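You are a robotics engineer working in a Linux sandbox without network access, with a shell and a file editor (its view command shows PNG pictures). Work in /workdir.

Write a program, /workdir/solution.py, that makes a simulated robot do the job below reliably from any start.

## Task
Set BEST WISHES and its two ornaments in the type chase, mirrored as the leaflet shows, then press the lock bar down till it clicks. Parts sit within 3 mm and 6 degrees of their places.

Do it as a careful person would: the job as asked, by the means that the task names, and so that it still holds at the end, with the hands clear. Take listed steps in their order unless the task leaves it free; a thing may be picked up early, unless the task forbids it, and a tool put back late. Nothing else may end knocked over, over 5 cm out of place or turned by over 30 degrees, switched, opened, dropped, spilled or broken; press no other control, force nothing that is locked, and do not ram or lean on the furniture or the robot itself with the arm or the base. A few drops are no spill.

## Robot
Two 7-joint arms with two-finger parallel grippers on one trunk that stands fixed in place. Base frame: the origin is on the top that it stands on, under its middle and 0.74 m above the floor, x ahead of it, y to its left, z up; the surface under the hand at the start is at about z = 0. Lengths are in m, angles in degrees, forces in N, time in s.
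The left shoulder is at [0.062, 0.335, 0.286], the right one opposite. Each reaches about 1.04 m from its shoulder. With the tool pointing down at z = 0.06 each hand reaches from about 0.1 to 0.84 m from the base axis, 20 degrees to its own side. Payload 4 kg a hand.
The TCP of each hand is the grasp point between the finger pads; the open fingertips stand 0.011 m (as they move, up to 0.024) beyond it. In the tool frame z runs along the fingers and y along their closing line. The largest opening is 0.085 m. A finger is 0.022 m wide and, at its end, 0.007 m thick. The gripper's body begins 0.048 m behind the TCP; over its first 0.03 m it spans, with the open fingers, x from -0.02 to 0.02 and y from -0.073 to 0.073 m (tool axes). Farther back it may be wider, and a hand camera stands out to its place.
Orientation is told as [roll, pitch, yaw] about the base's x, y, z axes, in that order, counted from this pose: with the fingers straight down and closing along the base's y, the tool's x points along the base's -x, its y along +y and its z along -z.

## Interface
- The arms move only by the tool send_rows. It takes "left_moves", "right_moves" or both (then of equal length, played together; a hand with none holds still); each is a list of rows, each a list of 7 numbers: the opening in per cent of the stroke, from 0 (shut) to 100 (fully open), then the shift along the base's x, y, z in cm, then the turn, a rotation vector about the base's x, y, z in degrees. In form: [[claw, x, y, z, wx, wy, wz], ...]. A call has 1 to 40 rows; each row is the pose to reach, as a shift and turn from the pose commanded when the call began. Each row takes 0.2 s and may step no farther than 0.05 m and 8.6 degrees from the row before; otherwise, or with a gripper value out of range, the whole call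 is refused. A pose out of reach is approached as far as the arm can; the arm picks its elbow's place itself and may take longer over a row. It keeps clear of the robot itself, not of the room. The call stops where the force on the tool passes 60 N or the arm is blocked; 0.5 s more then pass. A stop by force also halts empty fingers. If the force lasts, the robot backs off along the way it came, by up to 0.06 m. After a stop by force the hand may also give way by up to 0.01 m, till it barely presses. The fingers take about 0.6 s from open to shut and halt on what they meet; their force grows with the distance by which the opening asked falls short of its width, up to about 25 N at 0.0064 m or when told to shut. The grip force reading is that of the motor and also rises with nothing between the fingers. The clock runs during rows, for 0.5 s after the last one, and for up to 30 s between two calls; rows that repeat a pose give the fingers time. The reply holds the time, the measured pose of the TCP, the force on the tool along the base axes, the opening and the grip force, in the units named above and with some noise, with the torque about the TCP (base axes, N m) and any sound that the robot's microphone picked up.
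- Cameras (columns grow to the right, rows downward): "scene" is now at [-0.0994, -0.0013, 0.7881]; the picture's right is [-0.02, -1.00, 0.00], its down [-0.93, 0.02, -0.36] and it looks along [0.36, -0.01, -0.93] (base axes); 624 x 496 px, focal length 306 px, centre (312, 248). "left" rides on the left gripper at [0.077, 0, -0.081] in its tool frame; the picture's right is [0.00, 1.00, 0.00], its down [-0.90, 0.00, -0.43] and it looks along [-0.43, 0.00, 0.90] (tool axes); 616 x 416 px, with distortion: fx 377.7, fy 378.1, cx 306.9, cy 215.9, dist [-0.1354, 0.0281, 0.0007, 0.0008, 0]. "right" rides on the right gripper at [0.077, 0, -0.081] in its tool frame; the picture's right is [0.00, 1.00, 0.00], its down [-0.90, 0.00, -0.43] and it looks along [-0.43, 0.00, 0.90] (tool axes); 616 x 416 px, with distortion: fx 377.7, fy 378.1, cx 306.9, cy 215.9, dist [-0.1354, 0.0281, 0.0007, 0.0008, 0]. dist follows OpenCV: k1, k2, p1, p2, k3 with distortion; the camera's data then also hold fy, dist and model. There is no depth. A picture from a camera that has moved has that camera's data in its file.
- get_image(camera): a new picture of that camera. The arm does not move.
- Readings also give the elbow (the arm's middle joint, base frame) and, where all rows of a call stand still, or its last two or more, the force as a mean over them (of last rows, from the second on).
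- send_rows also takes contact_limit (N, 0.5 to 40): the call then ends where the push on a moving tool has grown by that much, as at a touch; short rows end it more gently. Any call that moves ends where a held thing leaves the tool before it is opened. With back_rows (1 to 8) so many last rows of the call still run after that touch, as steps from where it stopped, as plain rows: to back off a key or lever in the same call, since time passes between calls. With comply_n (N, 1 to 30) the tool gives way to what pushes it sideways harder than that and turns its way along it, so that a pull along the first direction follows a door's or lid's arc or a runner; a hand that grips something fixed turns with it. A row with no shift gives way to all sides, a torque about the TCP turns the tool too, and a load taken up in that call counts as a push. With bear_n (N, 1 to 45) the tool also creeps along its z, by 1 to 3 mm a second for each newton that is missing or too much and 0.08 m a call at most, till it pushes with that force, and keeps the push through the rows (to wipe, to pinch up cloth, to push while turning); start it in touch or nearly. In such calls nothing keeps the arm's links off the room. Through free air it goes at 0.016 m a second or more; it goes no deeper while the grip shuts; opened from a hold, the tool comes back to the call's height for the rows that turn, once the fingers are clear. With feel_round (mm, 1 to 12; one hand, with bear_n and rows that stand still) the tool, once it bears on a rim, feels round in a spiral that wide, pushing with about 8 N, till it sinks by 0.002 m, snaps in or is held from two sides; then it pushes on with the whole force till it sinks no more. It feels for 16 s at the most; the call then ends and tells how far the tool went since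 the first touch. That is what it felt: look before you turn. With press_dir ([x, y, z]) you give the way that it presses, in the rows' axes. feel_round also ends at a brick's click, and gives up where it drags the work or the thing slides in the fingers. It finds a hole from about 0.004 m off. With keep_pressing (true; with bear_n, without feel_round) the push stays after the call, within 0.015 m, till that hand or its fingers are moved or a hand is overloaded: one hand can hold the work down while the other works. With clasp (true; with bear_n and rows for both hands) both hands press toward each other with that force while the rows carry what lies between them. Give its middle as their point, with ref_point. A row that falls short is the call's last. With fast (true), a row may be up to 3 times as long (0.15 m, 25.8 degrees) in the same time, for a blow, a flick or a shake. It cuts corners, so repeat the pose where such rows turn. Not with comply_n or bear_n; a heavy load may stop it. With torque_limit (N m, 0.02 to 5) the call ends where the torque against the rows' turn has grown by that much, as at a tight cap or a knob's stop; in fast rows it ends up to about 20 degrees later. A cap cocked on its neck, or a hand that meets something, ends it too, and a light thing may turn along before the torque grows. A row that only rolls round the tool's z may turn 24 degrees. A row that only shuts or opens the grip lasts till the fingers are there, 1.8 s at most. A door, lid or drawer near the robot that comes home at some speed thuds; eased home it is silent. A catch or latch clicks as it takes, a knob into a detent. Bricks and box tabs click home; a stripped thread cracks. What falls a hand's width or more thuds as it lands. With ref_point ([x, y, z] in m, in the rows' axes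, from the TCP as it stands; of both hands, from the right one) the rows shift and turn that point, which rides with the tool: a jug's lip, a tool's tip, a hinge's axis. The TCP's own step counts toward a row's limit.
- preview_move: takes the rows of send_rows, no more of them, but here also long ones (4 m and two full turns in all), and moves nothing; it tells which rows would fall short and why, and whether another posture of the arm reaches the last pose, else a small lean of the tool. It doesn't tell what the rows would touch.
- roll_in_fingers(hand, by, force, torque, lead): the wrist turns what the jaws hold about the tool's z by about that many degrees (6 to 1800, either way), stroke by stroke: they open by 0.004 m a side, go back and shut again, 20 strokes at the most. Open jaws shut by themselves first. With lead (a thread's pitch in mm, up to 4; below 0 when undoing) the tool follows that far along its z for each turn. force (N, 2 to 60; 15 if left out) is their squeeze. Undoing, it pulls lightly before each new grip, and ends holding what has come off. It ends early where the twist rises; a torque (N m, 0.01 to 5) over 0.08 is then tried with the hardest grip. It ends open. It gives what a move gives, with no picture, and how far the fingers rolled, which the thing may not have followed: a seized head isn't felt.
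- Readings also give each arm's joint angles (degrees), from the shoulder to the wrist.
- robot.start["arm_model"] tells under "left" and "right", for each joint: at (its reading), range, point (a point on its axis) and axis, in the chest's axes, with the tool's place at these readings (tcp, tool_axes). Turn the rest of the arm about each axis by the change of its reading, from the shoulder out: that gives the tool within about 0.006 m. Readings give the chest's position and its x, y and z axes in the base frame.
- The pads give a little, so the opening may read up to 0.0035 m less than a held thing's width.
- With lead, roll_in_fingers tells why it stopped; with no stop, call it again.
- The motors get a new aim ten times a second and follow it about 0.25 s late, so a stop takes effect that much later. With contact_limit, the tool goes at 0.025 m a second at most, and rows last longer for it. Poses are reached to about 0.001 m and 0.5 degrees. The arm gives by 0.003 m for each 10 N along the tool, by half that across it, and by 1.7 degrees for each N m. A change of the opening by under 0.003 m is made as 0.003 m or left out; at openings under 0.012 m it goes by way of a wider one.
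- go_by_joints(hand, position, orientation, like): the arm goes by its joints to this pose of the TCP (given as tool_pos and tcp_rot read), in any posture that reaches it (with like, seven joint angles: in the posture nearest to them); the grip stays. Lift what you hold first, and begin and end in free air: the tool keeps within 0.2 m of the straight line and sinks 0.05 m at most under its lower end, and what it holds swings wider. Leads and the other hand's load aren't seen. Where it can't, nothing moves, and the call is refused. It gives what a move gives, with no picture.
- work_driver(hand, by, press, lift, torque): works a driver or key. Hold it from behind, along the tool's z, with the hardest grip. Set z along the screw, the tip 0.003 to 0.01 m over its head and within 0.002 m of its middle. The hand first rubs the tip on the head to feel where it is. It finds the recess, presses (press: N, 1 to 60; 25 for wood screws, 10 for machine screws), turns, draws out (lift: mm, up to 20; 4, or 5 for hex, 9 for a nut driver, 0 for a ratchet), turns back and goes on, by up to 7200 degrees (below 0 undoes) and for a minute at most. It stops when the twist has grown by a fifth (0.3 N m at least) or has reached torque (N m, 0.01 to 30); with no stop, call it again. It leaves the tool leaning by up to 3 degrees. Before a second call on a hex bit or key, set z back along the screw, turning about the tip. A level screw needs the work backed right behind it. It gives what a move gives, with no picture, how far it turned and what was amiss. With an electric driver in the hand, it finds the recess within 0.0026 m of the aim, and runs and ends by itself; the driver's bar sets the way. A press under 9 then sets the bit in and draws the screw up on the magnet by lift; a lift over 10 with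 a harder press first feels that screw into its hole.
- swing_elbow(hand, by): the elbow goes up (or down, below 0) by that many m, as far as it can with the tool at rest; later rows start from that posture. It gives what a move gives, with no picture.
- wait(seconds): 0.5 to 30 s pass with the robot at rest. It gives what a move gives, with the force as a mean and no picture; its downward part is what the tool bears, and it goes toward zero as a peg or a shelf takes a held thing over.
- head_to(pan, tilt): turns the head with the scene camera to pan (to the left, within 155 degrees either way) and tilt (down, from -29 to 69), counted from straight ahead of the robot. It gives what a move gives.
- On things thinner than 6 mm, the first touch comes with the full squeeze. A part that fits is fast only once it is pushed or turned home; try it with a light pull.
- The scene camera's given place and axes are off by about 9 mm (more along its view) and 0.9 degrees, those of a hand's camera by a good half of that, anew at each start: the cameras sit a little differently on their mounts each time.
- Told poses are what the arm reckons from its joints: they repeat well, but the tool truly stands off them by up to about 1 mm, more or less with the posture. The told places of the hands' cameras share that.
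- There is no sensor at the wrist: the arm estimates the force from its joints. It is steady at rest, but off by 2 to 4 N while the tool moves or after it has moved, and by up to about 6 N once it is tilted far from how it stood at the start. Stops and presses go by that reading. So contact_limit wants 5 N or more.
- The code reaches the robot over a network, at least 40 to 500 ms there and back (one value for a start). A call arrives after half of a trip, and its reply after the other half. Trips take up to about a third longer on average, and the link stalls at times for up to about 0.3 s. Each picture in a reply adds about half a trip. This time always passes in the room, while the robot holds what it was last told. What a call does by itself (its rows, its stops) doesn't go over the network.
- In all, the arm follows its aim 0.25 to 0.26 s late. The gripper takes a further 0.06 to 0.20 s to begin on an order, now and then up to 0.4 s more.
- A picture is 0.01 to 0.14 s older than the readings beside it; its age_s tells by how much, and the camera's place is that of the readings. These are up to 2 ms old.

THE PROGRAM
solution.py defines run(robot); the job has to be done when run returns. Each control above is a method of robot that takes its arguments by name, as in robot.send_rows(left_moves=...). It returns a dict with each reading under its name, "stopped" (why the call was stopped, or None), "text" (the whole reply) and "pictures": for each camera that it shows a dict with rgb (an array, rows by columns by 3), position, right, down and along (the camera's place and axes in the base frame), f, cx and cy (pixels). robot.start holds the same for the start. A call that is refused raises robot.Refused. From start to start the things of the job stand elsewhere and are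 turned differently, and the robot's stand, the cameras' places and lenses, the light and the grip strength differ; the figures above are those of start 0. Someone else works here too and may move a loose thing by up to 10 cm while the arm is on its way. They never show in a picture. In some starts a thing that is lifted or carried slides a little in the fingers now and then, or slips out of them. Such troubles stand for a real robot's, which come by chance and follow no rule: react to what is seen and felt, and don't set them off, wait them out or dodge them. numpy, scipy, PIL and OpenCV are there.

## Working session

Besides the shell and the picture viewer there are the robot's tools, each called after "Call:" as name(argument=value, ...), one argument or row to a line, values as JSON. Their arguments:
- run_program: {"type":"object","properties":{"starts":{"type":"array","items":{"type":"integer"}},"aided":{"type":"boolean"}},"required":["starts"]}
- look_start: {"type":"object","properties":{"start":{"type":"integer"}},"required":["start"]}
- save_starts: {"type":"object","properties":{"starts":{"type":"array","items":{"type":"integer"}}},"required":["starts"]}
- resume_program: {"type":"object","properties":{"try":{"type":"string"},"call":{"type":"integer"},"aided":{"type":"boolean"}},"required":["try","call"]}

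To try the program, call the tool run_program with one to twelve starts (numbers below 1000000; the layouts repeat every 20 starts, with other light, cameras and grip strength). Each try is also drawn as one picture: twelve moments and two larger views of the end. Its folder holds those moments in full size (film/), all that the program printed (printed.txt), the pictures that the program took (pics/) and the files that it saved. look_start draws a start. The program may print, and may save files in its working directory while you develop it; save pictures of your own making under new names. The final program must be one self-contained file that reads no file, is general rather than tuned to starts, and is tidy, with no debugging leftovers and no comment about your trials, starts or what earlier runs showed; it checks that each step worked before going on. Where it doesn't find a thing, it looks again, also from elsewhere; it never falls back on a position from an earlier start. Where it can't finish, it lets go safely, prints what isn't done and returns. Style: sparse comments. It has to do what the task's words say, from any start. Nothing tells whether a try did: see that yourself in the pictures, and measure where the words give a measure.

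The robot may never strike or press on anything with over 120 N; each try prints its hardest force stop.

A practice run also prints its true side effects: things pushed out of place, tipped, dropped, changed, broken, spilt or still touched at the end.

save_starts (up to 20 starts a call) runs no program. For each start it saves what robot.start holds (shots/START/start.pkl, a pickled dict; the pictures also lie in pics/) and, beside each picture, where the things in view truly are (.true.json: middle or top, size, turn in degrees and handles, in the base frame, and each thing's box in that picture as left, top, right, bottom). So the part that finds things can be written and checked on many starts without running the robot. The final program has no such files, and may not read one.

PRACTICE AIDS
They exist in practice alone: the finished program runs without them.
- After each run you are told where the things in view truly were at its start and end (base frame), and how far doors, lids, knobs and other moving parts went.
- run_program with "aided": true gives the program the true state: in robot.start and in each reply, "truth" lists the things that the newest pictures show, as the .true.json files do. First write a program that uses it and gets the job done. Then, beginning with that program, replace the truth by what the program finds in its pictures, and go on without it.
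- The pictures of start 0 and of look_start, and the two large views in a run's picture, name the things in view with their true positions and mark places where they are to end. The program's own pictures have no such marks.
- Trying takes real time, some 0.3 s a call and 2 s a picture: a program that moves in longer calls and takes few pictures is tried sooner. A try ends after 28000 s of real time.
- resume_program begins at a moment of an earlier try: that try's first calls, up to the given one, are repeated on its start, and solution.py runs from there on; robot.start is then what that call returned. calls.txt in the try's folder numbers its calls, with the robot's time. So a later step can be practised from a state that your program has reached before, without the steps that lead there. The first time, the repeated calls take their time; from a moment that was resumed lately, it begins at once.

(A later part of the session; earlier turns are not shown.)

Call:
run_program(
  starts=[100,101,102,103,104,105,106,107,108,109],
)

```text
start 100: the program ran to its end; ended at 433 s after 278 calls; force stops 0; side effects: none; picture: runs/018_start100/film.png
truly, at the start (base frame, m): type chase middle [0.217, 0.145, 0.01], turned -98.0 degrees; heart ornament block middle [0.275, -0.125, 0.016], turned -90.0 degrees; letter t block middle [0.205, 0.357, 0.016], turned -90.0 degrees; letter s block middle [0.205, -0.23, 0.016], turned -90.0 degrees; letter e block middle [0.275, 0.303, 0.016], turned -90.0 degrees; letter b block middle [0.205, 0.411, 0.016], turned -90.0 degrees; daisy ornament block middle [0.275, -0.18, 0.016], turned -90.0 degrees; letter s block middle [0.275, 0.357, 0.016], turned -90.0 degrees; letter e block middle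 [0.275, -0.23, 0.016], turned -90.0 degrees; letter h block middle [0.205, -0.125, 0.016], turned -90.0 degrees; letter s block middle [0.275, 0.411, 0.016], turned -90.0 degrees; letter i block middle [0.205, 0.303, 0.016], turned -90.0 degrees; letter w block middle [0.205, -0.18, 0.016], turned -90.0 degrees; lock bar middle [0.24, -0.274, 0.02], turned -90.0 degrees; type leaflet middle [0.515, 0.066, 0.133], turned -99.0 degrees; linen tub middle [0.35, -0.47, 0.035], turned -90.0 degrees
truly, at the end (base frame, m): type chase middle [0.217, 0.145, 0.01], turned -98.0 degrees; heart ornament block middle [0.248, 0.201, 0.022], turned -98.0 degrees; letter t block middle [0.246, 0.181, 0.022], turned -98.0 degrees; letter s block middle [0.243, 0.163, 0.022], turned -98.0 degrees; letter e block middle [0.24, 0.145, 0.022], turned -98.0 degrees; letter b block middle [0.238, 0.126, 0.022], turned -98.0 degrees; daisy ornament block middle [0.235, 0.104, 0.022], turned -98.0 degrees; letter s block middle [0.203, 0.209, 0.022], turned -98.0 degrees; letter e block middle [0.2, 0.191, 0.022], turned -98.0 degrees; letter h block middle [0.198, 0.171, 0.022], turned -98.0 degrees; letter s block middle [0.195, 0.151, 0.022], turned -98.0 degrees; letter i block middle [0.192, 0.135, 0.022], turned -98.0 degrees; letter w block middle [0.19, 0.114, 0.022], turned -98.0 degrees; lock bar middle [0.209, 0.084, 0.026], turned -98.0 degrees
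The forme is set and the bar has clicked.

start 101: the program ran to its end; ended at 394 s after 278 calls; force stops 0; side effects: none; picture: runs/018_start101/film.png
truly, at the start (base frame, m): type chase middle [0.27, 0.102, 0.01], turned -102.0 degrees; heart ornament block middle [0.325, -0.175, 0.016], turned -90.0 degrees; letter t block middle [0.255, 0.307, 0.016], turned -90.0 degrees; letter s block middle [0.255, -0.28, 0.016], turned -90.0 degrees; letter e block middle [0.325, 0.253, 0.016], turned -90.0 degrees; letter b block middle [0.255, 0.361, 0.016], turned -90.0 degrees; daisy ornament block middle [0.325, -0.23, 0.016], turned -90.0 degrees; letter s block middle [0.325, 0.307, 0.016], turned -90.0 degrees; letter e block middle [0.325, -0.28, 0.016], turned -90.0 degrees; letter h block middle [0.255, -0.175, 0.016], turned -90.0 degrees; letter s block middle [0.325, 0.361, 0.016], turned -90.0 degrees; letter i block middle [0.255, 0.253, 0.016], turned -90.0 degrees; letter w block middle [0.255, -0.23, 0.016], turned -90.0 degrees; lock bar middle [0.29, -0.324, 0.02], turned -90.0 degrees; type leaflet middle [0.533, 0.0, 0.133], turned -81.0 degrees; linen tub middle [0.4, -0.52, 0.035], turned -90.0 degrees
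truly, at the end (base frame, m): type chase middle [0.27, 0.102, 0.01], turned -102.0 degrees; heart ornament block middle [0.305, 0.156, 0.022], turned -102.0 degrees; letter t block middle [0.301, 0.137, 0.022], turned -102.0 degrees; letter s block middle [0.297, 0.118, 0.022], turned -102.0 degrees; letter e block middle [0.293, 0.101, 0.022], turned -102.0 degrees; letter b block middle [0.289, 0.082, 0.022], turned -102.0 degrees; daisy ornament block middle [0.285, 0.061, 0.022], turned -102.0 degrees; letter s block middle [0.261, 0.167, 0.022], turned -102.0 degrees; letter e block middle [0.257, 0.149, 0.022], turned -102.0 degrees; letter h block middle [0.253, 0.13, 0.022], turned -102.0 degrees; letter s block middle [0.249, 0.11, 0.022], turned -102.0 degrees; letter i block middle [0.245, 0.094, 0.022], turned -102.0 degrees; letter w block middle [0.241, 0.074, 0.022], turned -102.0 degrees; lock bar middle [0.257, 0.042, 0.026], turned -102.0 degrees
The forme is set and the bar has clicked.

start 102: the program ran to its end; ended at 494 s after 300 calls; force stops 0; side effects: none; picture: runs/018_start102/film.png
truly, at the start (base frame, m): type chase middle [0.233, 0.049, 0.01], turned -104.0 degrees; heart ornament block middle [0.275, -0.225, 0.016], turned -90.0 degrees; letter t block middle [0.205, 0.257, 0.016], turned -90.0 degrees; letter s block middle [0.205, -0.33, 0.016], turned -90.0 degrees; letter e block middle [0.275, 0.203, 0.016], turned -90.0 degrees; letter b block middle [0.205, 0.311, 0.016], turned -90.0 degrees; daisy ornament block middle [0.275, -0.28, 0.016], turned -90.0 degrees; letter s block middle [0.275, 0.257, 0.016], turned -90.0 degrees; letter e block middle [0.275, -0.33, 0.016], turned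 -90.0 degrees; letter h block middle [0.205, -0.225, 0.016], turned -90.0 degrees; letter s block middle [0.275, 0.311, 0.016], turned -90.0 degrees; letter i block middle [0.205, 0.203, 0.016], turned -90.0 degrees; letter w block middle [0.205, -0.28, 0.016], turned -90.0 degrees; lock bar middle [0.24, -0.374, 0.02], turned -90.0 degrees; type leaflet middle [0.496, -0.028, 0.133], turned -85.0 degrees; linen tub middle [0.35, -0.57, 0.035], turned -90.0 degrees
truly, at the end (base frame, m): type chase middle [0.233, 0.049, 0.01], turned -104.0 degrees; heart ornament block middle [0.27, 0.102, 0.022], turned -104.0 degrees; letter t block middle [0.266, 0.083, 0.022], turned -104.0 degrees; letter s block middle [0.261, 0.065, 0.022], turned -104.0 degrees; letter e block middle [0.257, 0.047, 0.022], turned -104.0 degrees; letter b block middle [0.252, 0.028, 0.022], turned -104.0 degrees; daisy ornament block middle [0.246, 0.007, 0.022], turned -104.0 degrees; letter s block middle [0.227, 0.115, 0.022], turned -104.0 degrees; letter e block middle [0.222, 0.097, 0.022], turned -104.0 degrees; letter h block middle [0.217, 0.078, 0.022], turned -104.0 degrees; letter s block middle [0.212, 0.058, 0.022], turned -104.0 degrees; letter i block middle [0.208, 0.042, 0.022], turned -104.0 degrees; letter w block middle [0.203, 0.022, 0.022], turned -104.0 degrees; lock bar middle [0.218, -0.01, 0.026], turned -104.0 degrees
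The forme is set and the bar has clicked.

start 103: the program ran to its end; ended at 461 s after 300 calls; force stops 0; side effects: none; picture: runs/018_start103/film.png
truly, at the start (base frame, m): type chase middle [0.233, 0.084, 0.01], turned -62.0 degrees; heart ornament block middle [0.275, -0.175, 0.016], turned -90.0 degrees; letter t block middle [0.205, 0.307, 0.016], turned -90.0 degrees; letter s block middle [0.205, -0.28, 0.016], turned -90.0 degrees; letter e block middle [0.275, 0.253, 0.016], turned -90.0 degrees; letter b block middle [0.205, 0.361, 0.016], turned -90.0 degrees; daisy ornament block middle [0.275, -0.23, 0.016], turned -90.0 degrees; letter s block middle [0.275, 0.307, 0.016], turned -90.0 degrees; letter e block middle [0.275, -0.28, 0.016], turned -90.0 degrees; letter h block middle [0.205, -0.175, 0.016], turned -90.0 degrees; letter s block middle [0.275, 0.361, 0.016], turned -90.0 degrees; letter i block middle [0.205, 0.253, 0.016], turned -90.0 degrees; letter w block middle [0.205, -0.23, 0.016], turned -90.0 degrees; lock bar middle [0.24, -0.324, 0.02], turned -90.0 degrees; type leaflet middle [0.505, 0.005, 0.133], turned -90.0 degrees; linen tub middle [0.35, -0.52, 0.035], turned -90.0 degrees
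truly, at the end (base frame, m): type chase middle [0.233, 0.084, 0.01], turned -62.0 degrees; heart ornament block middle [0.225, 0.148, 0.022], turned -62.0 degrees; letter t block middle [0.234, 0.13, 0.022], turned -62.0 degrees; letter s block middle [0.243, 0.114, 0.022], turned -62.0 degrees; letter e block middle [0.252, 0.098, 0.022], turned -62.0 degrees; letter b block middle [0.261, 0.081, 0.022], turned -62.0 degrees; daisy ornament block middle [0.271, 0.062, 0.022], turned -62.0 degrees; letter s block middle [0.184, 0.127, 0.022], turned -62.0 degrees; letter e block middle [0.192, 0.111, 0.022], turned -62.0 degrees; letter h block middle [0.202, 0.094, 0.022], turned -62.0 degrees; letter s block middle [0.211, 0.076, 0.022], turned -62.0 degrees; letter i block middle [0.219, 0.062, 0.022], turned -62.0 degrees; letter w block middle [0.229, 0.043, 0.022], turned -62.0 degrees; lock bar middle [0.261, 0.03, 0.026], turned -62.0 degrees
The forme is set and the bar has clicked.

start 104: the program ran to its end; ended at 465 s after 279 calls; force stops 0; side effects: none; picture: runs/018_start104/film.png
truly, at the start (base frame, m): type chase middle [0.255, 0.099, 0.01], turned -86.0 degrees; heart ornament block middle [0.319, -0.174, 0.016], turned -88.0 degrees; letter t block middle [0.255, 0.307, 0.016], turned -90.0 degrees; letter s block middle [0.252, -0.281, 0.016], turned -88.0 degrees; letter e block middle [0.325, 0.253, 0.016], turned -90.0 degrees; letter b block middle [0.255, 0.361, 0.016], turned -90.0 degrees; daisy ornament block middle [0.321, -0.229, 0.016], turned -88.0 degrees; letter s block middle [0.325, 0.307, 0.016], turned -90.0 degrees; letter e block middle [0.322, -0.279, 0.016], turned -88.0 degrees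; letter h block middle [0.249, -0.177, 0.016], turned -88.0 degrees; letter s block middle [0.325, 0.361, 0.016], turned -90.0 degrees; letter i block middle [0.255, 0.253, 0.016], turned -90.0 degrees; letter w block middle [0.251, -0.232, 0.016], turned -88.0 degrees; lock bar middle [0.289, -0.324, 0.02], turned -88.0 degrees; cream napkin middle [0.363, -0.531, 0.028], its own corners [[0.467, -0.483, 0.015], [0.466, -0.555, 0.005], [0.266, -0.599, 0.049], [0.332, -0.457, 0.005]], 28% lying open; linen tub middle [0.4, -0.52, 0.035], turned -90.0 degrees
truly, at the end (base frame, m): type chase middle [0.255, 0.099, 0.01], turned -86.0 degrees; heart ornament block middle [0.274, 0.161, 0.022], turned -86.0 degrees; letter t block middle [0.274, 0.141, 0.022], turned -86.0 degrees; letter s block middle [0.276, 0.122, 0.022], turned -86.0 degrees; letter e block middle [0.277, 0.104, 0.022], turned -86.0 degrees; letter b block middle [0.278, 0.085, 0.022], turned -86.0 degrees; daisy ornament block middle [0.28, 0.063, 0.022], turned -86.0 degrees; letter s block middle [0.228, 0.159, 0.022], turned -86.0 degrees; letter e block middle [0.229, 0.14, 0.022], turned -86.0 degrees; letter h block middle [0.231, 0.121, 0.022], turned -86.0 degrees; letter s block middle [0.231, 0.1, 0.022], turned -86.0 degrees; letter i block middle [0.233, 0.084, 0.022], turned -86.0 degrees; letter w block middle [0.234, 0.063, 0.022], turned -86.0 degrees; lock bar middle [0.259, 0.038, 0.026], turned -86.0 degrees
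The forme is set and the bar has clicked.

start 105: the program ran to its end; ended at 481 s after 298 calls; force stops 0; side effects: none; picture: runs/018_start105/film.png
truly, at the start (base frame, m): type chase middle [0.226, 0.163, 0.01], turned -90.0 degrees; heart ornament block middle [0.275, -0.125, 0.016], turned -90.0 degrees; letter t block middle [0.205, 0.357, 0.016], turned -90.0 degrees; letter s block middle [0.205, -0.23, 0.016], turned -90.0 degrees; letter e block middle [0.275, 0.303, 0.016], turned -90.0 degrees; letter b block middle [0.205, 0.411, 0.016], turned -90.0 degrees; daisy ornament block middle [0.275, -0.18, 0.016], turned -90.0 degrees; letter s block middle [0.275, 0.357, 0.016], turned -90.0 degrees; letter e block middle [0.275, -0.23, 0.016], turned -90.0 degrees; letter h block middle [0.205, -0.125, 0.016], turned -90.0 degrees; letter s block middle [0.275, 0.411, 0.016], turned -90.0 degrees; letter i block middle [0.205, 0.303, 0.016], turned -90.0 degrees; letter w block middle [0.205, -0.18, 0.016], turned -90.0 degrees; lock bar middle [0.24, -0.274, 0.02], turned -90.0 degrees; type leaflet middle [0.521, 0.067, 0.133], turned -83.0 degrees; linen tub middle [0.35, -0.47, 0.035], turned -90.0 degrees
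truly, at the end (base frame, m): type chase middle [0.226, 0.163, 0.01], turned -90.0 degrees; heart ornament block middle [0.249, 0.223, 0.022], turned -90.0 degrees; letter t block middle [0.249, 0.203, 0.022], turned -90.0 degrees; letter s block middle [0.249, 0.184, 0.022], turned -90.0 degrees; letter e block middle [0.249, 0.166, 0.022], turned -90.0 degrees; letter b block middle [0.248, 0.147, 0.022], turned -90.0 degrees; daisy ornament block middle [0.248, 0.125, 0.022], turned -90.0 degrees; letter s block middle [0.204, 0.224, 0.022], turned -90.0 degrees; letter e block middle [0.203, 0.206, 0.022], turned -90.0 degrees; letter h block middle [0.203, 0.186, 0.022], turned -90.0 degrees; letter s block middle [0.203, 0.166, 0.022], turned -90.0 degrees; letter i block middle [0.203, 0.15, 0.022], turned -90.0 degrees; letter w block middle [0.203, 0.128, 0.022], turned -90.0 degrees; lock bar middle [0.225, 0.101, 0.026], turned -90.0 degrees
The forme is set and the bar has clicked.

start 106: the program ran to its end; ended at 432 s after 283 calls; force stops 0; side effects: none; picture: runs/018_start106/film.png
truly, at the start (base frame, m): type chase middle [0.293, 0.094, 0.01], turned -82.0 degrees; heart ornament block middle [0.325, -0.175, 0.016], turned -90.0 degrees; letter t block middle [0.255, 0.307, 0.016], turned -90.0 degrees; letter s block middle [0.255, -0.28, 0.016], turned -90.0 degrees; letter e block middle [0.325, 0.253, 0.016], turned -90.0 degrees; letter b block middle [0.255, 0.361, 0.016], turned -90.0 degrees; daisy ornament block middle [0.325, -0.23, 0.016], turned -90.0 degrees; letter s block middle [0.325, 0.307, 0.016], turned -90.0 degrees; letter e block middle [0.325, -0.28, 0.016], turned -90.0 degrees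; letter h block middle [0.255, -0.175, 0.016], turned -90.0 degrees; letter s block middle [0.325, 0.361, 0.016], turned -90.0 degrees; letter i block middle [0.255, 0.253, 0.016], turned -90.0 degrees; letter w block middle [0.255, -0.23, 0.016], turned -90.0 degrees; lock bar middle [0.29, -0.324, 0.02], turned -90.0 degrees; type leaflet middle [0.534, 0.016, 0.133], turned -93.0 degrees; linen tub middle [0.4, -0.52, 0.035], turned -90.0 degrees
truly, at the end (base frame, m): type chase middle [0.293, 0.094, 0.01], turned -82.0 degrees; heart ornament block middle [0.307, 0.157, 0.022], turned -82.0 degrees; letter t block middle [0.31, 0.137, 0.022], turned -82.0 degrees; letter s block middle [0.313, 0.119, 0.022], turned -82.0 degrees; letter e block middle [0.315, 0.101, 0.022], turned -82.0 degrees; letter b block middle [0.317, 0.082, 0.022], turned -82.0 degrees; daisy ornament block middle [0.321, 0.06, 0.022], turned -82.0 degrees; letter s block middle [0.262, 0.152, 0.022], turned -82.0 degrees; letter e block middle [0.264, 0.134, 0.022], turned -82.0 degrees; letter h block middle [0.267, 0.114, 0.022], turned -82.0 degrees; letter s block middle [0.27, 0.094, 0.022], turned -82.0 degrees; letter i block middle [0.272, 0.078, 0.022], turned -82.0 degrees; letter w block middle [0.275, 0.057, 0.022], turned -82.0 degrees; lock bar middle [0.302, 0.034, 0.026], turned -82.0 degrees
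The forme is set and the bar has clicked.

start 107: the program ran to its end; ended at 448 s after 284 calls; force stops 0; side effects: none; picture: runs/018_start107/film.png
truly, at the start (base frame, m): type chase middle [0.242, 0.158, 0.01], turned -97.0 degrees; heart ornament block middle [0.275, -0.125, 0.016], turned -90.0 degrees; letter t block middle [0.205, 0.357, 0.016], turned -90.0 degrees; letter s block middle [0.205, -0.23, 0.016], turned -90.0 degrees; letter e block middle [0.275, 0.303, 0.016], turned -90.0 degrees; letter b block middle [0.205, 0.411, 0.016], turned -90.0 degrees; daisy ornament block middle [0.275, -0.18, 0.016], turned -90.0 degrees; letter s block middle [0.275, 0.357, 0.016], turned -90.0 degrees; letter e block middle [0.275, -0.23, 0.016], turned -90.0 degrees; letter h block middle [0.205, -0.125, 0.016], turned -90.0 degrees; letter s block middle [0.275, 0.411, 0.016], turned -90.0 degrees; letter i block middle [0.205, 0.303, 0.016], turned -90.0 degrees; letter w block middle [0.205, -0.18, 0.016], turned -90.0 degrees; lock bar middle [0.24, -0.274, 0.02], turned -90.0 degrees; type leaflet middle [0.49, 0.074, 0.133], turned -86.0 degrees; linen tub middle [0.35, -0.47, 0.035], turned -90.0 degrees
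truly, at the end (base frame, m): type chase middle [0.242, 0.158, 0.01], turned -97.0 degrees; heart ornament block middle [0.272, 0.215, 0.022], turned -97.0 degrees; letter t block middle [0.269, 0.195, 0.022], turned -97.0 degrees; letter s block middle [0.268, 0.176, 0.022], turned -97.0 degrees; letter e block middle [0.265, 0.158, 0.022], turned -97.0 degrees; letter b block middle [0.263, 0.139, 0.022], turned -97.0 degrees; daisy ornament block middle [0.26, 0.118, 0.022], turned -97.0 degrees; letter s block middle [0.226, 0.221, 0.022], turned -97.0 degrees; letter e block middle [0.224, 0.203, 0.022], turned -97.0 degrees; letter h block middle [0.222, 0.184, 0.022], turned -97.0 degrees; letter s block middle [0.22, 0.163, 0.022], turned -97.0 degrees; letter i block middle [0.218, 0.147, 0.022], turned -97.0 degrees; letter w block middle [0.215, 0.126, 0.022], turned -97.0 degrees; lock bar middle [0.235, 0.097, 0.026], turned -97.0 degrees
The forme is set and the bar has clicked.

start 108: the program ran to its end; ended at 446 s after 278 calls; force stops 0; side effects: none; picture: runs/018_start108/film.png
truly, at the start (base frame, m): type chase middle [0.205, 0.155, 0.01], turned -98.0 degrees; heart ornament block middle [0.275, -0.125, 0.016], turned -90.0 degrees; letter t block middle [0.206, 0.356, 0.016], turned -93.0 degrees; letter s block middle [0.205, -0.23, 0.016], turned -90.0 degrees; letter e block middle [0.274, 0.299, 0.016], turned -93.0 degrees; letter b block middle [0.209, 0.41, 0.016], turned -93.0 degrees; daisy ornament block middle [0.275, -0.18, 0.016], turned -90.0 degrees; letter s block middle [0.276, 0.353, 0.016], turned -93.0 degrees; letter e block middle [0.275, -0.23, 0.016], turned -90.0 degrees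; letter h block middle [0.205, -0.125, 0.016], turned -90.0 degrees; letter s block middle [0.279, 0.407, 0.016], turned -93.0 degrees; letter i block middle [0.204, 0.303, 0.016], turned -93.0 degrees; letter w block middle [0.205, -0.18, 0.016], turned -90.0 degrees; lock bar middle [0.24, -0.274, 0.02], turned -90.0 degrees; type leaflet middle [0.501, 0.041, 0.133], turned -90.0 degrees; linen tub middle [0.35, -0.47, 0.035], turned -90.0 degrees
truly, at the end (base frame, m): type chase middle [0.205, 0.155, 0.01], turned -98.0 degrees; heart ornament block middle [0.236, 0.211, 0.022], turned -98.0 degrees; letter t block middle [0.233, 0.191, 0.022], turned -98.0 degrees; letter s block middle [0.231, 0.173, 0.022], turned -98.0 degrees; letter e block middle [0.228, 0.155, 0.022], turned -98.0 degrees; letter b block middle [0.225, 0.136, 0.022], turned -98.0 degrees; daisy ornament block middle [0.222, 0.115, 0.022], turned -98.0 degrees; letter s block middle [0.191, 0.219, 0.022], turned -98.0 degrees; letter e block middle [0.189, 0.201, 0.022], turned -98.0 degrees; letter h block middle [0.185, 0.181, 0.022], turned -98.0 degrees; letter s block middle [0.183, 0.161, 0.022], turned -98.0 degrees; letter i block middle [0.18, 0.145, 0.022], turned -98.0 degrees; letter w block middle [0.178, 0.124, 0.022], turned -98.0 degrees; lock bar middle [0.197, 0.094, 0.026], turned -98.0 degrees
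The forme is set and the bar has clicked.

start 109: the program ran to its end; ended at 418 s after 288 calls; force stops 0; side effects: none; picture: runs/018_start109/film.png
truly, at the start (base frame, m): type chase middle [0.205, 0.151, 0.01], turned -72.0 degrees; heart ornament block middle [0.275, -0.125, 0.016], turned -90.0 degrees; letter t block middle [0.205, 0.357, 0.016], turned -90.0 degrees; letter s block middle [0.205, -0.23, 0.016], turned -90.0 degrees; letter e block middle [0.275, 0.303, 0.016], turned -90.0 degrees; letter b block middle [0.205, 0.411, 0.016], turned -90.0 degrees; daisy ornament block middle [0.275, -0.18, 0.016], turned -90.0 degrees; letter s block middle [0.275, 0.357, 0.016], turned -90.0 degrees; letter e block middle [0.275, -0.23, 0.016], turned -90.0 degrees; letter h block middle [0.205, -0.125, 0.016], turned -90.0 degrees; letter s block middle [0.275, 0.411, 0.016], turned -90.0 degrees; letter i block middle [0.205, 0.303, 0.016], turned -90.0 degrees; letter w block middle [0.205, -0.18, 0.016], turned -90.0 degrees; lock bar middle [0.24, -0.274, 0.02], turned -90.0 degrees; type leaflet middle [0.493, 0.057, 0.133], turned -89.0 degrees; linen tub middle [0.35, -0.47, 0.035], turned -90.0 degrees
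truly, at the end (base frame, m): type chase middle [0.205, 0.151, 0.01], turned -72.0 degrees; heart ornament block middle [0.209, 0.215, 0.022], turned -72.0 degrees; letter t block middle [0.215, 0.196, 0.022], turned -72.0 degrees; letter s block middle [0.22, 0.179, 0.022], turned -72.0 degrees; letter e block middle [0.227, 0.161, 0.022], turned -72.0 degrees; letter b block middle [0.232, 0.143, 0.022], turned -72.0 degrees; daisy ornament block middle [0.239, 0.123, 0.022], turned -72.0 degrees; letter s block middle [0.164, 0.202, 0.022], turned -72.0 degrees; letter e block middle [0.17, 0.185, 0.022], turned -72.0 degrees; letter h block middle [0.176, 0.166, 0.022], turned -72.0 degrees; letter s block middle [0.182, 0.147, 0.022], turned -72.0 degrees; letter i block middle [0.188, 0.132, 0.022], turned -72.0 degrees; letter w block middle [0.194, 0.111, 0.022], turned -72.0 degrees; lock bar middle [0.225, 0.093, 0.026], turned -72.0 degrees
The forme is set and the bar has clicked.
```

```bash
cd /workdir; for d in runs/018_start*; do echo == $d; grep -E "^(EXAMINE|SEEK|GIVE|PUT_BACK|real)|ROUNDABOUT|heard|stopped|ELBOW|PREVIEW|out of reach" $d/log.txt | grep -v "changed by as much" | cut -c1-200; echo refinds $(grep -c ^REFIND $d/log.txt); done
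```

```text
== runs/018_start100
   ELBOW right [  87.9 -573.9  628. ] (330.1 -376.8 359.4|179.9 t0.1) [ 94.6 -36.4  58.2 103.1  30.5  96.9 141.9]
   418 press<insert<set_part (210.0 82.2 47.5|-97.8 t0.8) n6 e [-0.3  0.  -1.3] F [-1.9  2.8 17.3] w40.1 ['heard: snap']
real 250.5422875881195
refinds 1
== runs/018_start101
   379 press<insert<set_part (256.1 40.0 49.7|-102.1 t0.3) n6 e [-0.   0.3 -1.1] F [-0.8  2.7 17.7] w40.2 ['heard: snap']
real 231.054044008255
refinds 1
== runs/018_start102
SEEK E
   479 press<insert<set_part (218.4 -11.4 48.2|-104.4 t6.2) n6 e [-0.3  0.2 -1.4] F [-0.6  2.7 17.6] w40.0 ['heard: snap']
real 275.28677225112915
refinds 1
== runs/018_start103
SEEK T
   446 press<insert<set_part (263.0 28.7 47.4|-61.5 t0.3) n6 e [ 0.2 -0.3 -1. ] F [-1.3  1.4 17.9] w39.9 ['heard: snap']
real 265.12896180152893
refinds 1
== runs/018_start104
   449 press<insert<set_part (259.5 35.8 48.3|-85.7 t0.7) n6 e [-0.2  0.  -1.4] F [-0.4  4.1 19.5] w39.9 ['heard: snap']
real 264.6943709850311
refinds 1
== runs/018_start105
   320 align<insert<set_part (203.1 177.2 79.4|89.6 t1.4) n14 e [-0.6  0.7  0.9] F [-0.1 -1.5 -0.2] w0.0 ['stopped in row 14 (right hand): the held thing left the tool; the commanded pose is now the m
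PUT_BACK
SEEK H
EXAMINE 54 H [203.2 145.1  19.3] 4 views (203.7 145.4 10.1|-89.7 t0.0) mid [203.7 145.4  21.6] score 1.56 agree 0.96
   466 press<insert<set_part (225.3 99.3 47.9|-89.7 t1.0) n6 e [-0.2 -0.2 -1.5] F [-2.1  2.6 18.5] w40.0 ['heard: snap']
real 275.25243520736694
refinds 1
== runs/018_start106
SEEK W
   417 press<insert<set_part (301.0 32.7 47.4|-81.6 t1.1) n6 e [ 0.2  0.  -1.1] F [-3.4  1.7 18.5] w40.1 ['heard: snap']
real 252.14346027374268
refinds 1
== runs/018_start107
SEEK E
   433 press<insert<set_part (234.8 95.3 46.9|-96.9 t0.6) n6 e [-0.3  0.4 -1. ] F [-0.4  4.4 15.5] w40.0 ['heard: snap']
real 264.73744201660156
refinds 1
== runs/018_start108
   430 press<insert<set_part (196.8 90.8 47.4|-98.4 t1.0) n6 e [-0.7  0.  -1.3] F [-0.8  4.6 16.9] w40.0 ['heard: snap']
real 254.59906792640686
refinds 1
== runs/018_start109
   404 press<insert<set_part (224.7 92.8 48.0|-71.9 t0.4) n6 e [-0.1  0.4 -1.2] F [-3.4  2.2 18.3] w40.0 ['heard: snap']
real 240.70152688026428
refinds 2
```

View /workdir/runs/018_start103/film.png

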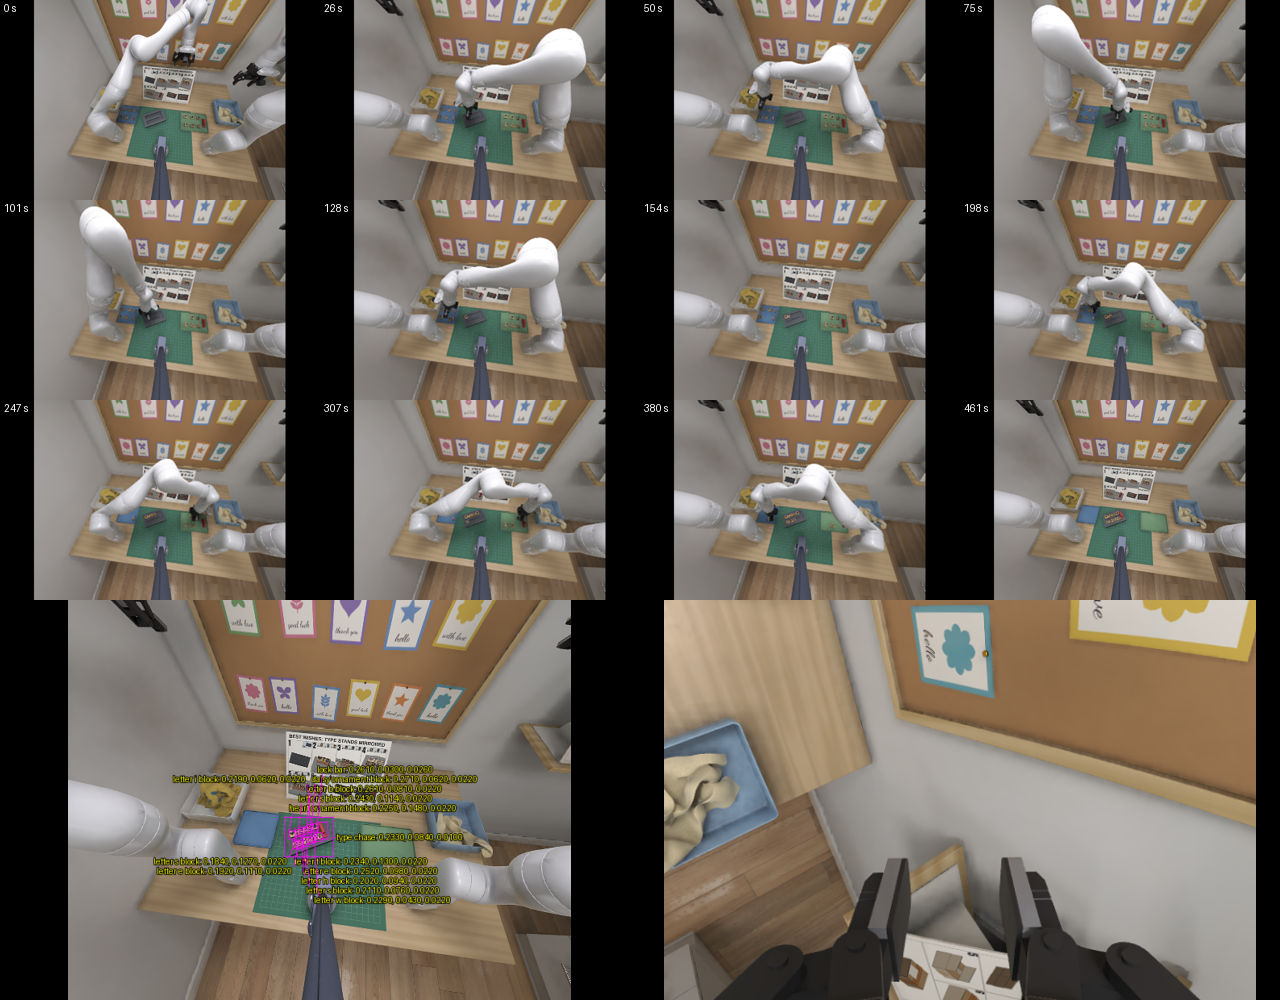

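```bash
cd /workdir; n=$(grep -n "^REFIND" runs/018_start109/log.txt | head -1 | cut -d: -f1); sed -n "$((n-12)),$((n+8))p" runs/018_start109/log.txt | cut -c1-200; grep -h "placed" runs/018_start*/log.txt | awk '{gsub(/[(|)]/," "); x=$3<0?-$3:$3; y=$4<0?-$4:$4; a=$6<0?-$6:$6; if(x>mx)mx=x; if(y>my)my=y; if(a>ma)ma=a; n++} END{print n,mx,my,ma}'
```

```text
   244 align<insert<set_part (167.7 187.3 61.6|108.1 t19.3) n2 e [-0.7  0.3 -0.6] F [0.4 2.4 5.2] w24.8 
   pic 46 align<insert<set_part
   fit in_hand<h<align S (164.9 199.1 23.4|-71.8 t0.2) agree 0.84/64
IN_HAND change (0.2 0.6 0.6|-0.0 t0.2)
   fit track_chase<align<insert chase (203.8 154.2 0.0|-71.8 t0.0) agree 1.00/20
   246 insert<set_part (168.3 187.6 48.9|108.1 t19.5) n9 e [0.4 0.4 1.1] F [-0.2  3.3  7.8] w24.8 
   248 insert<set_part (165.9 194.1 49.0|108.0 t18.9) n5 e [ 0.7 -1.2 -0.2] F [1.6 0.3 7.7] w24.8 
   249 grip<let_go<set_part (165.8 194.0 49.0|108.0 t18.9) n1 e [-0.1 -0.1 -0. ] F [-0.6  2.9  4.2] w33.6 
   251 let_go<set_part (168.4 184.2 81.4|108.0 t18.9) n4 e [-1.   0.9 -0.7] F [2.2 3.3 2.6] w33.6 
   pic 47 is_set<set_part
   fit track_chase<in_place<is_set chase (203.7 154.1 -0.2|-71.9 t0.0) agree 1.00/19
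UNCONFIRMED
REFIND_CHASE
   252 visit<look_down_on<refind_chase (204.3 104.5 170.4|89.9 t17.9) n5 e [0.4 0.3 0.4] F [-0.7  0.9  2.8] w85.2 
   pic 48 look_down_on<refind_chase<h
   fit search_chase<refind_chase<h chase (203.9 154.4 0.2|-71.9 t0.1) agree 0.98/134
   fit track_chase<in_place<unconfirmed chase (203.9 154.4 0.2|-71.8 t0.1) agree 1.00/127
   placed S (-0.0 -0.4 -0.2|-0.0 t0.0) agree 1.00/55
   254 stand_by<use<feasible (204.4 104.3 169.6|90.0 t17.8) n2 e [ 0.1 -0.2 -0.8] F [-0.6  0.8  2.9] w85.2 
PLAN left span 25.0 opening 41.0
PICK E(274.8 -227.4 2.7|-90.2 t0.0)
250 1.0 0.6 0.8
```

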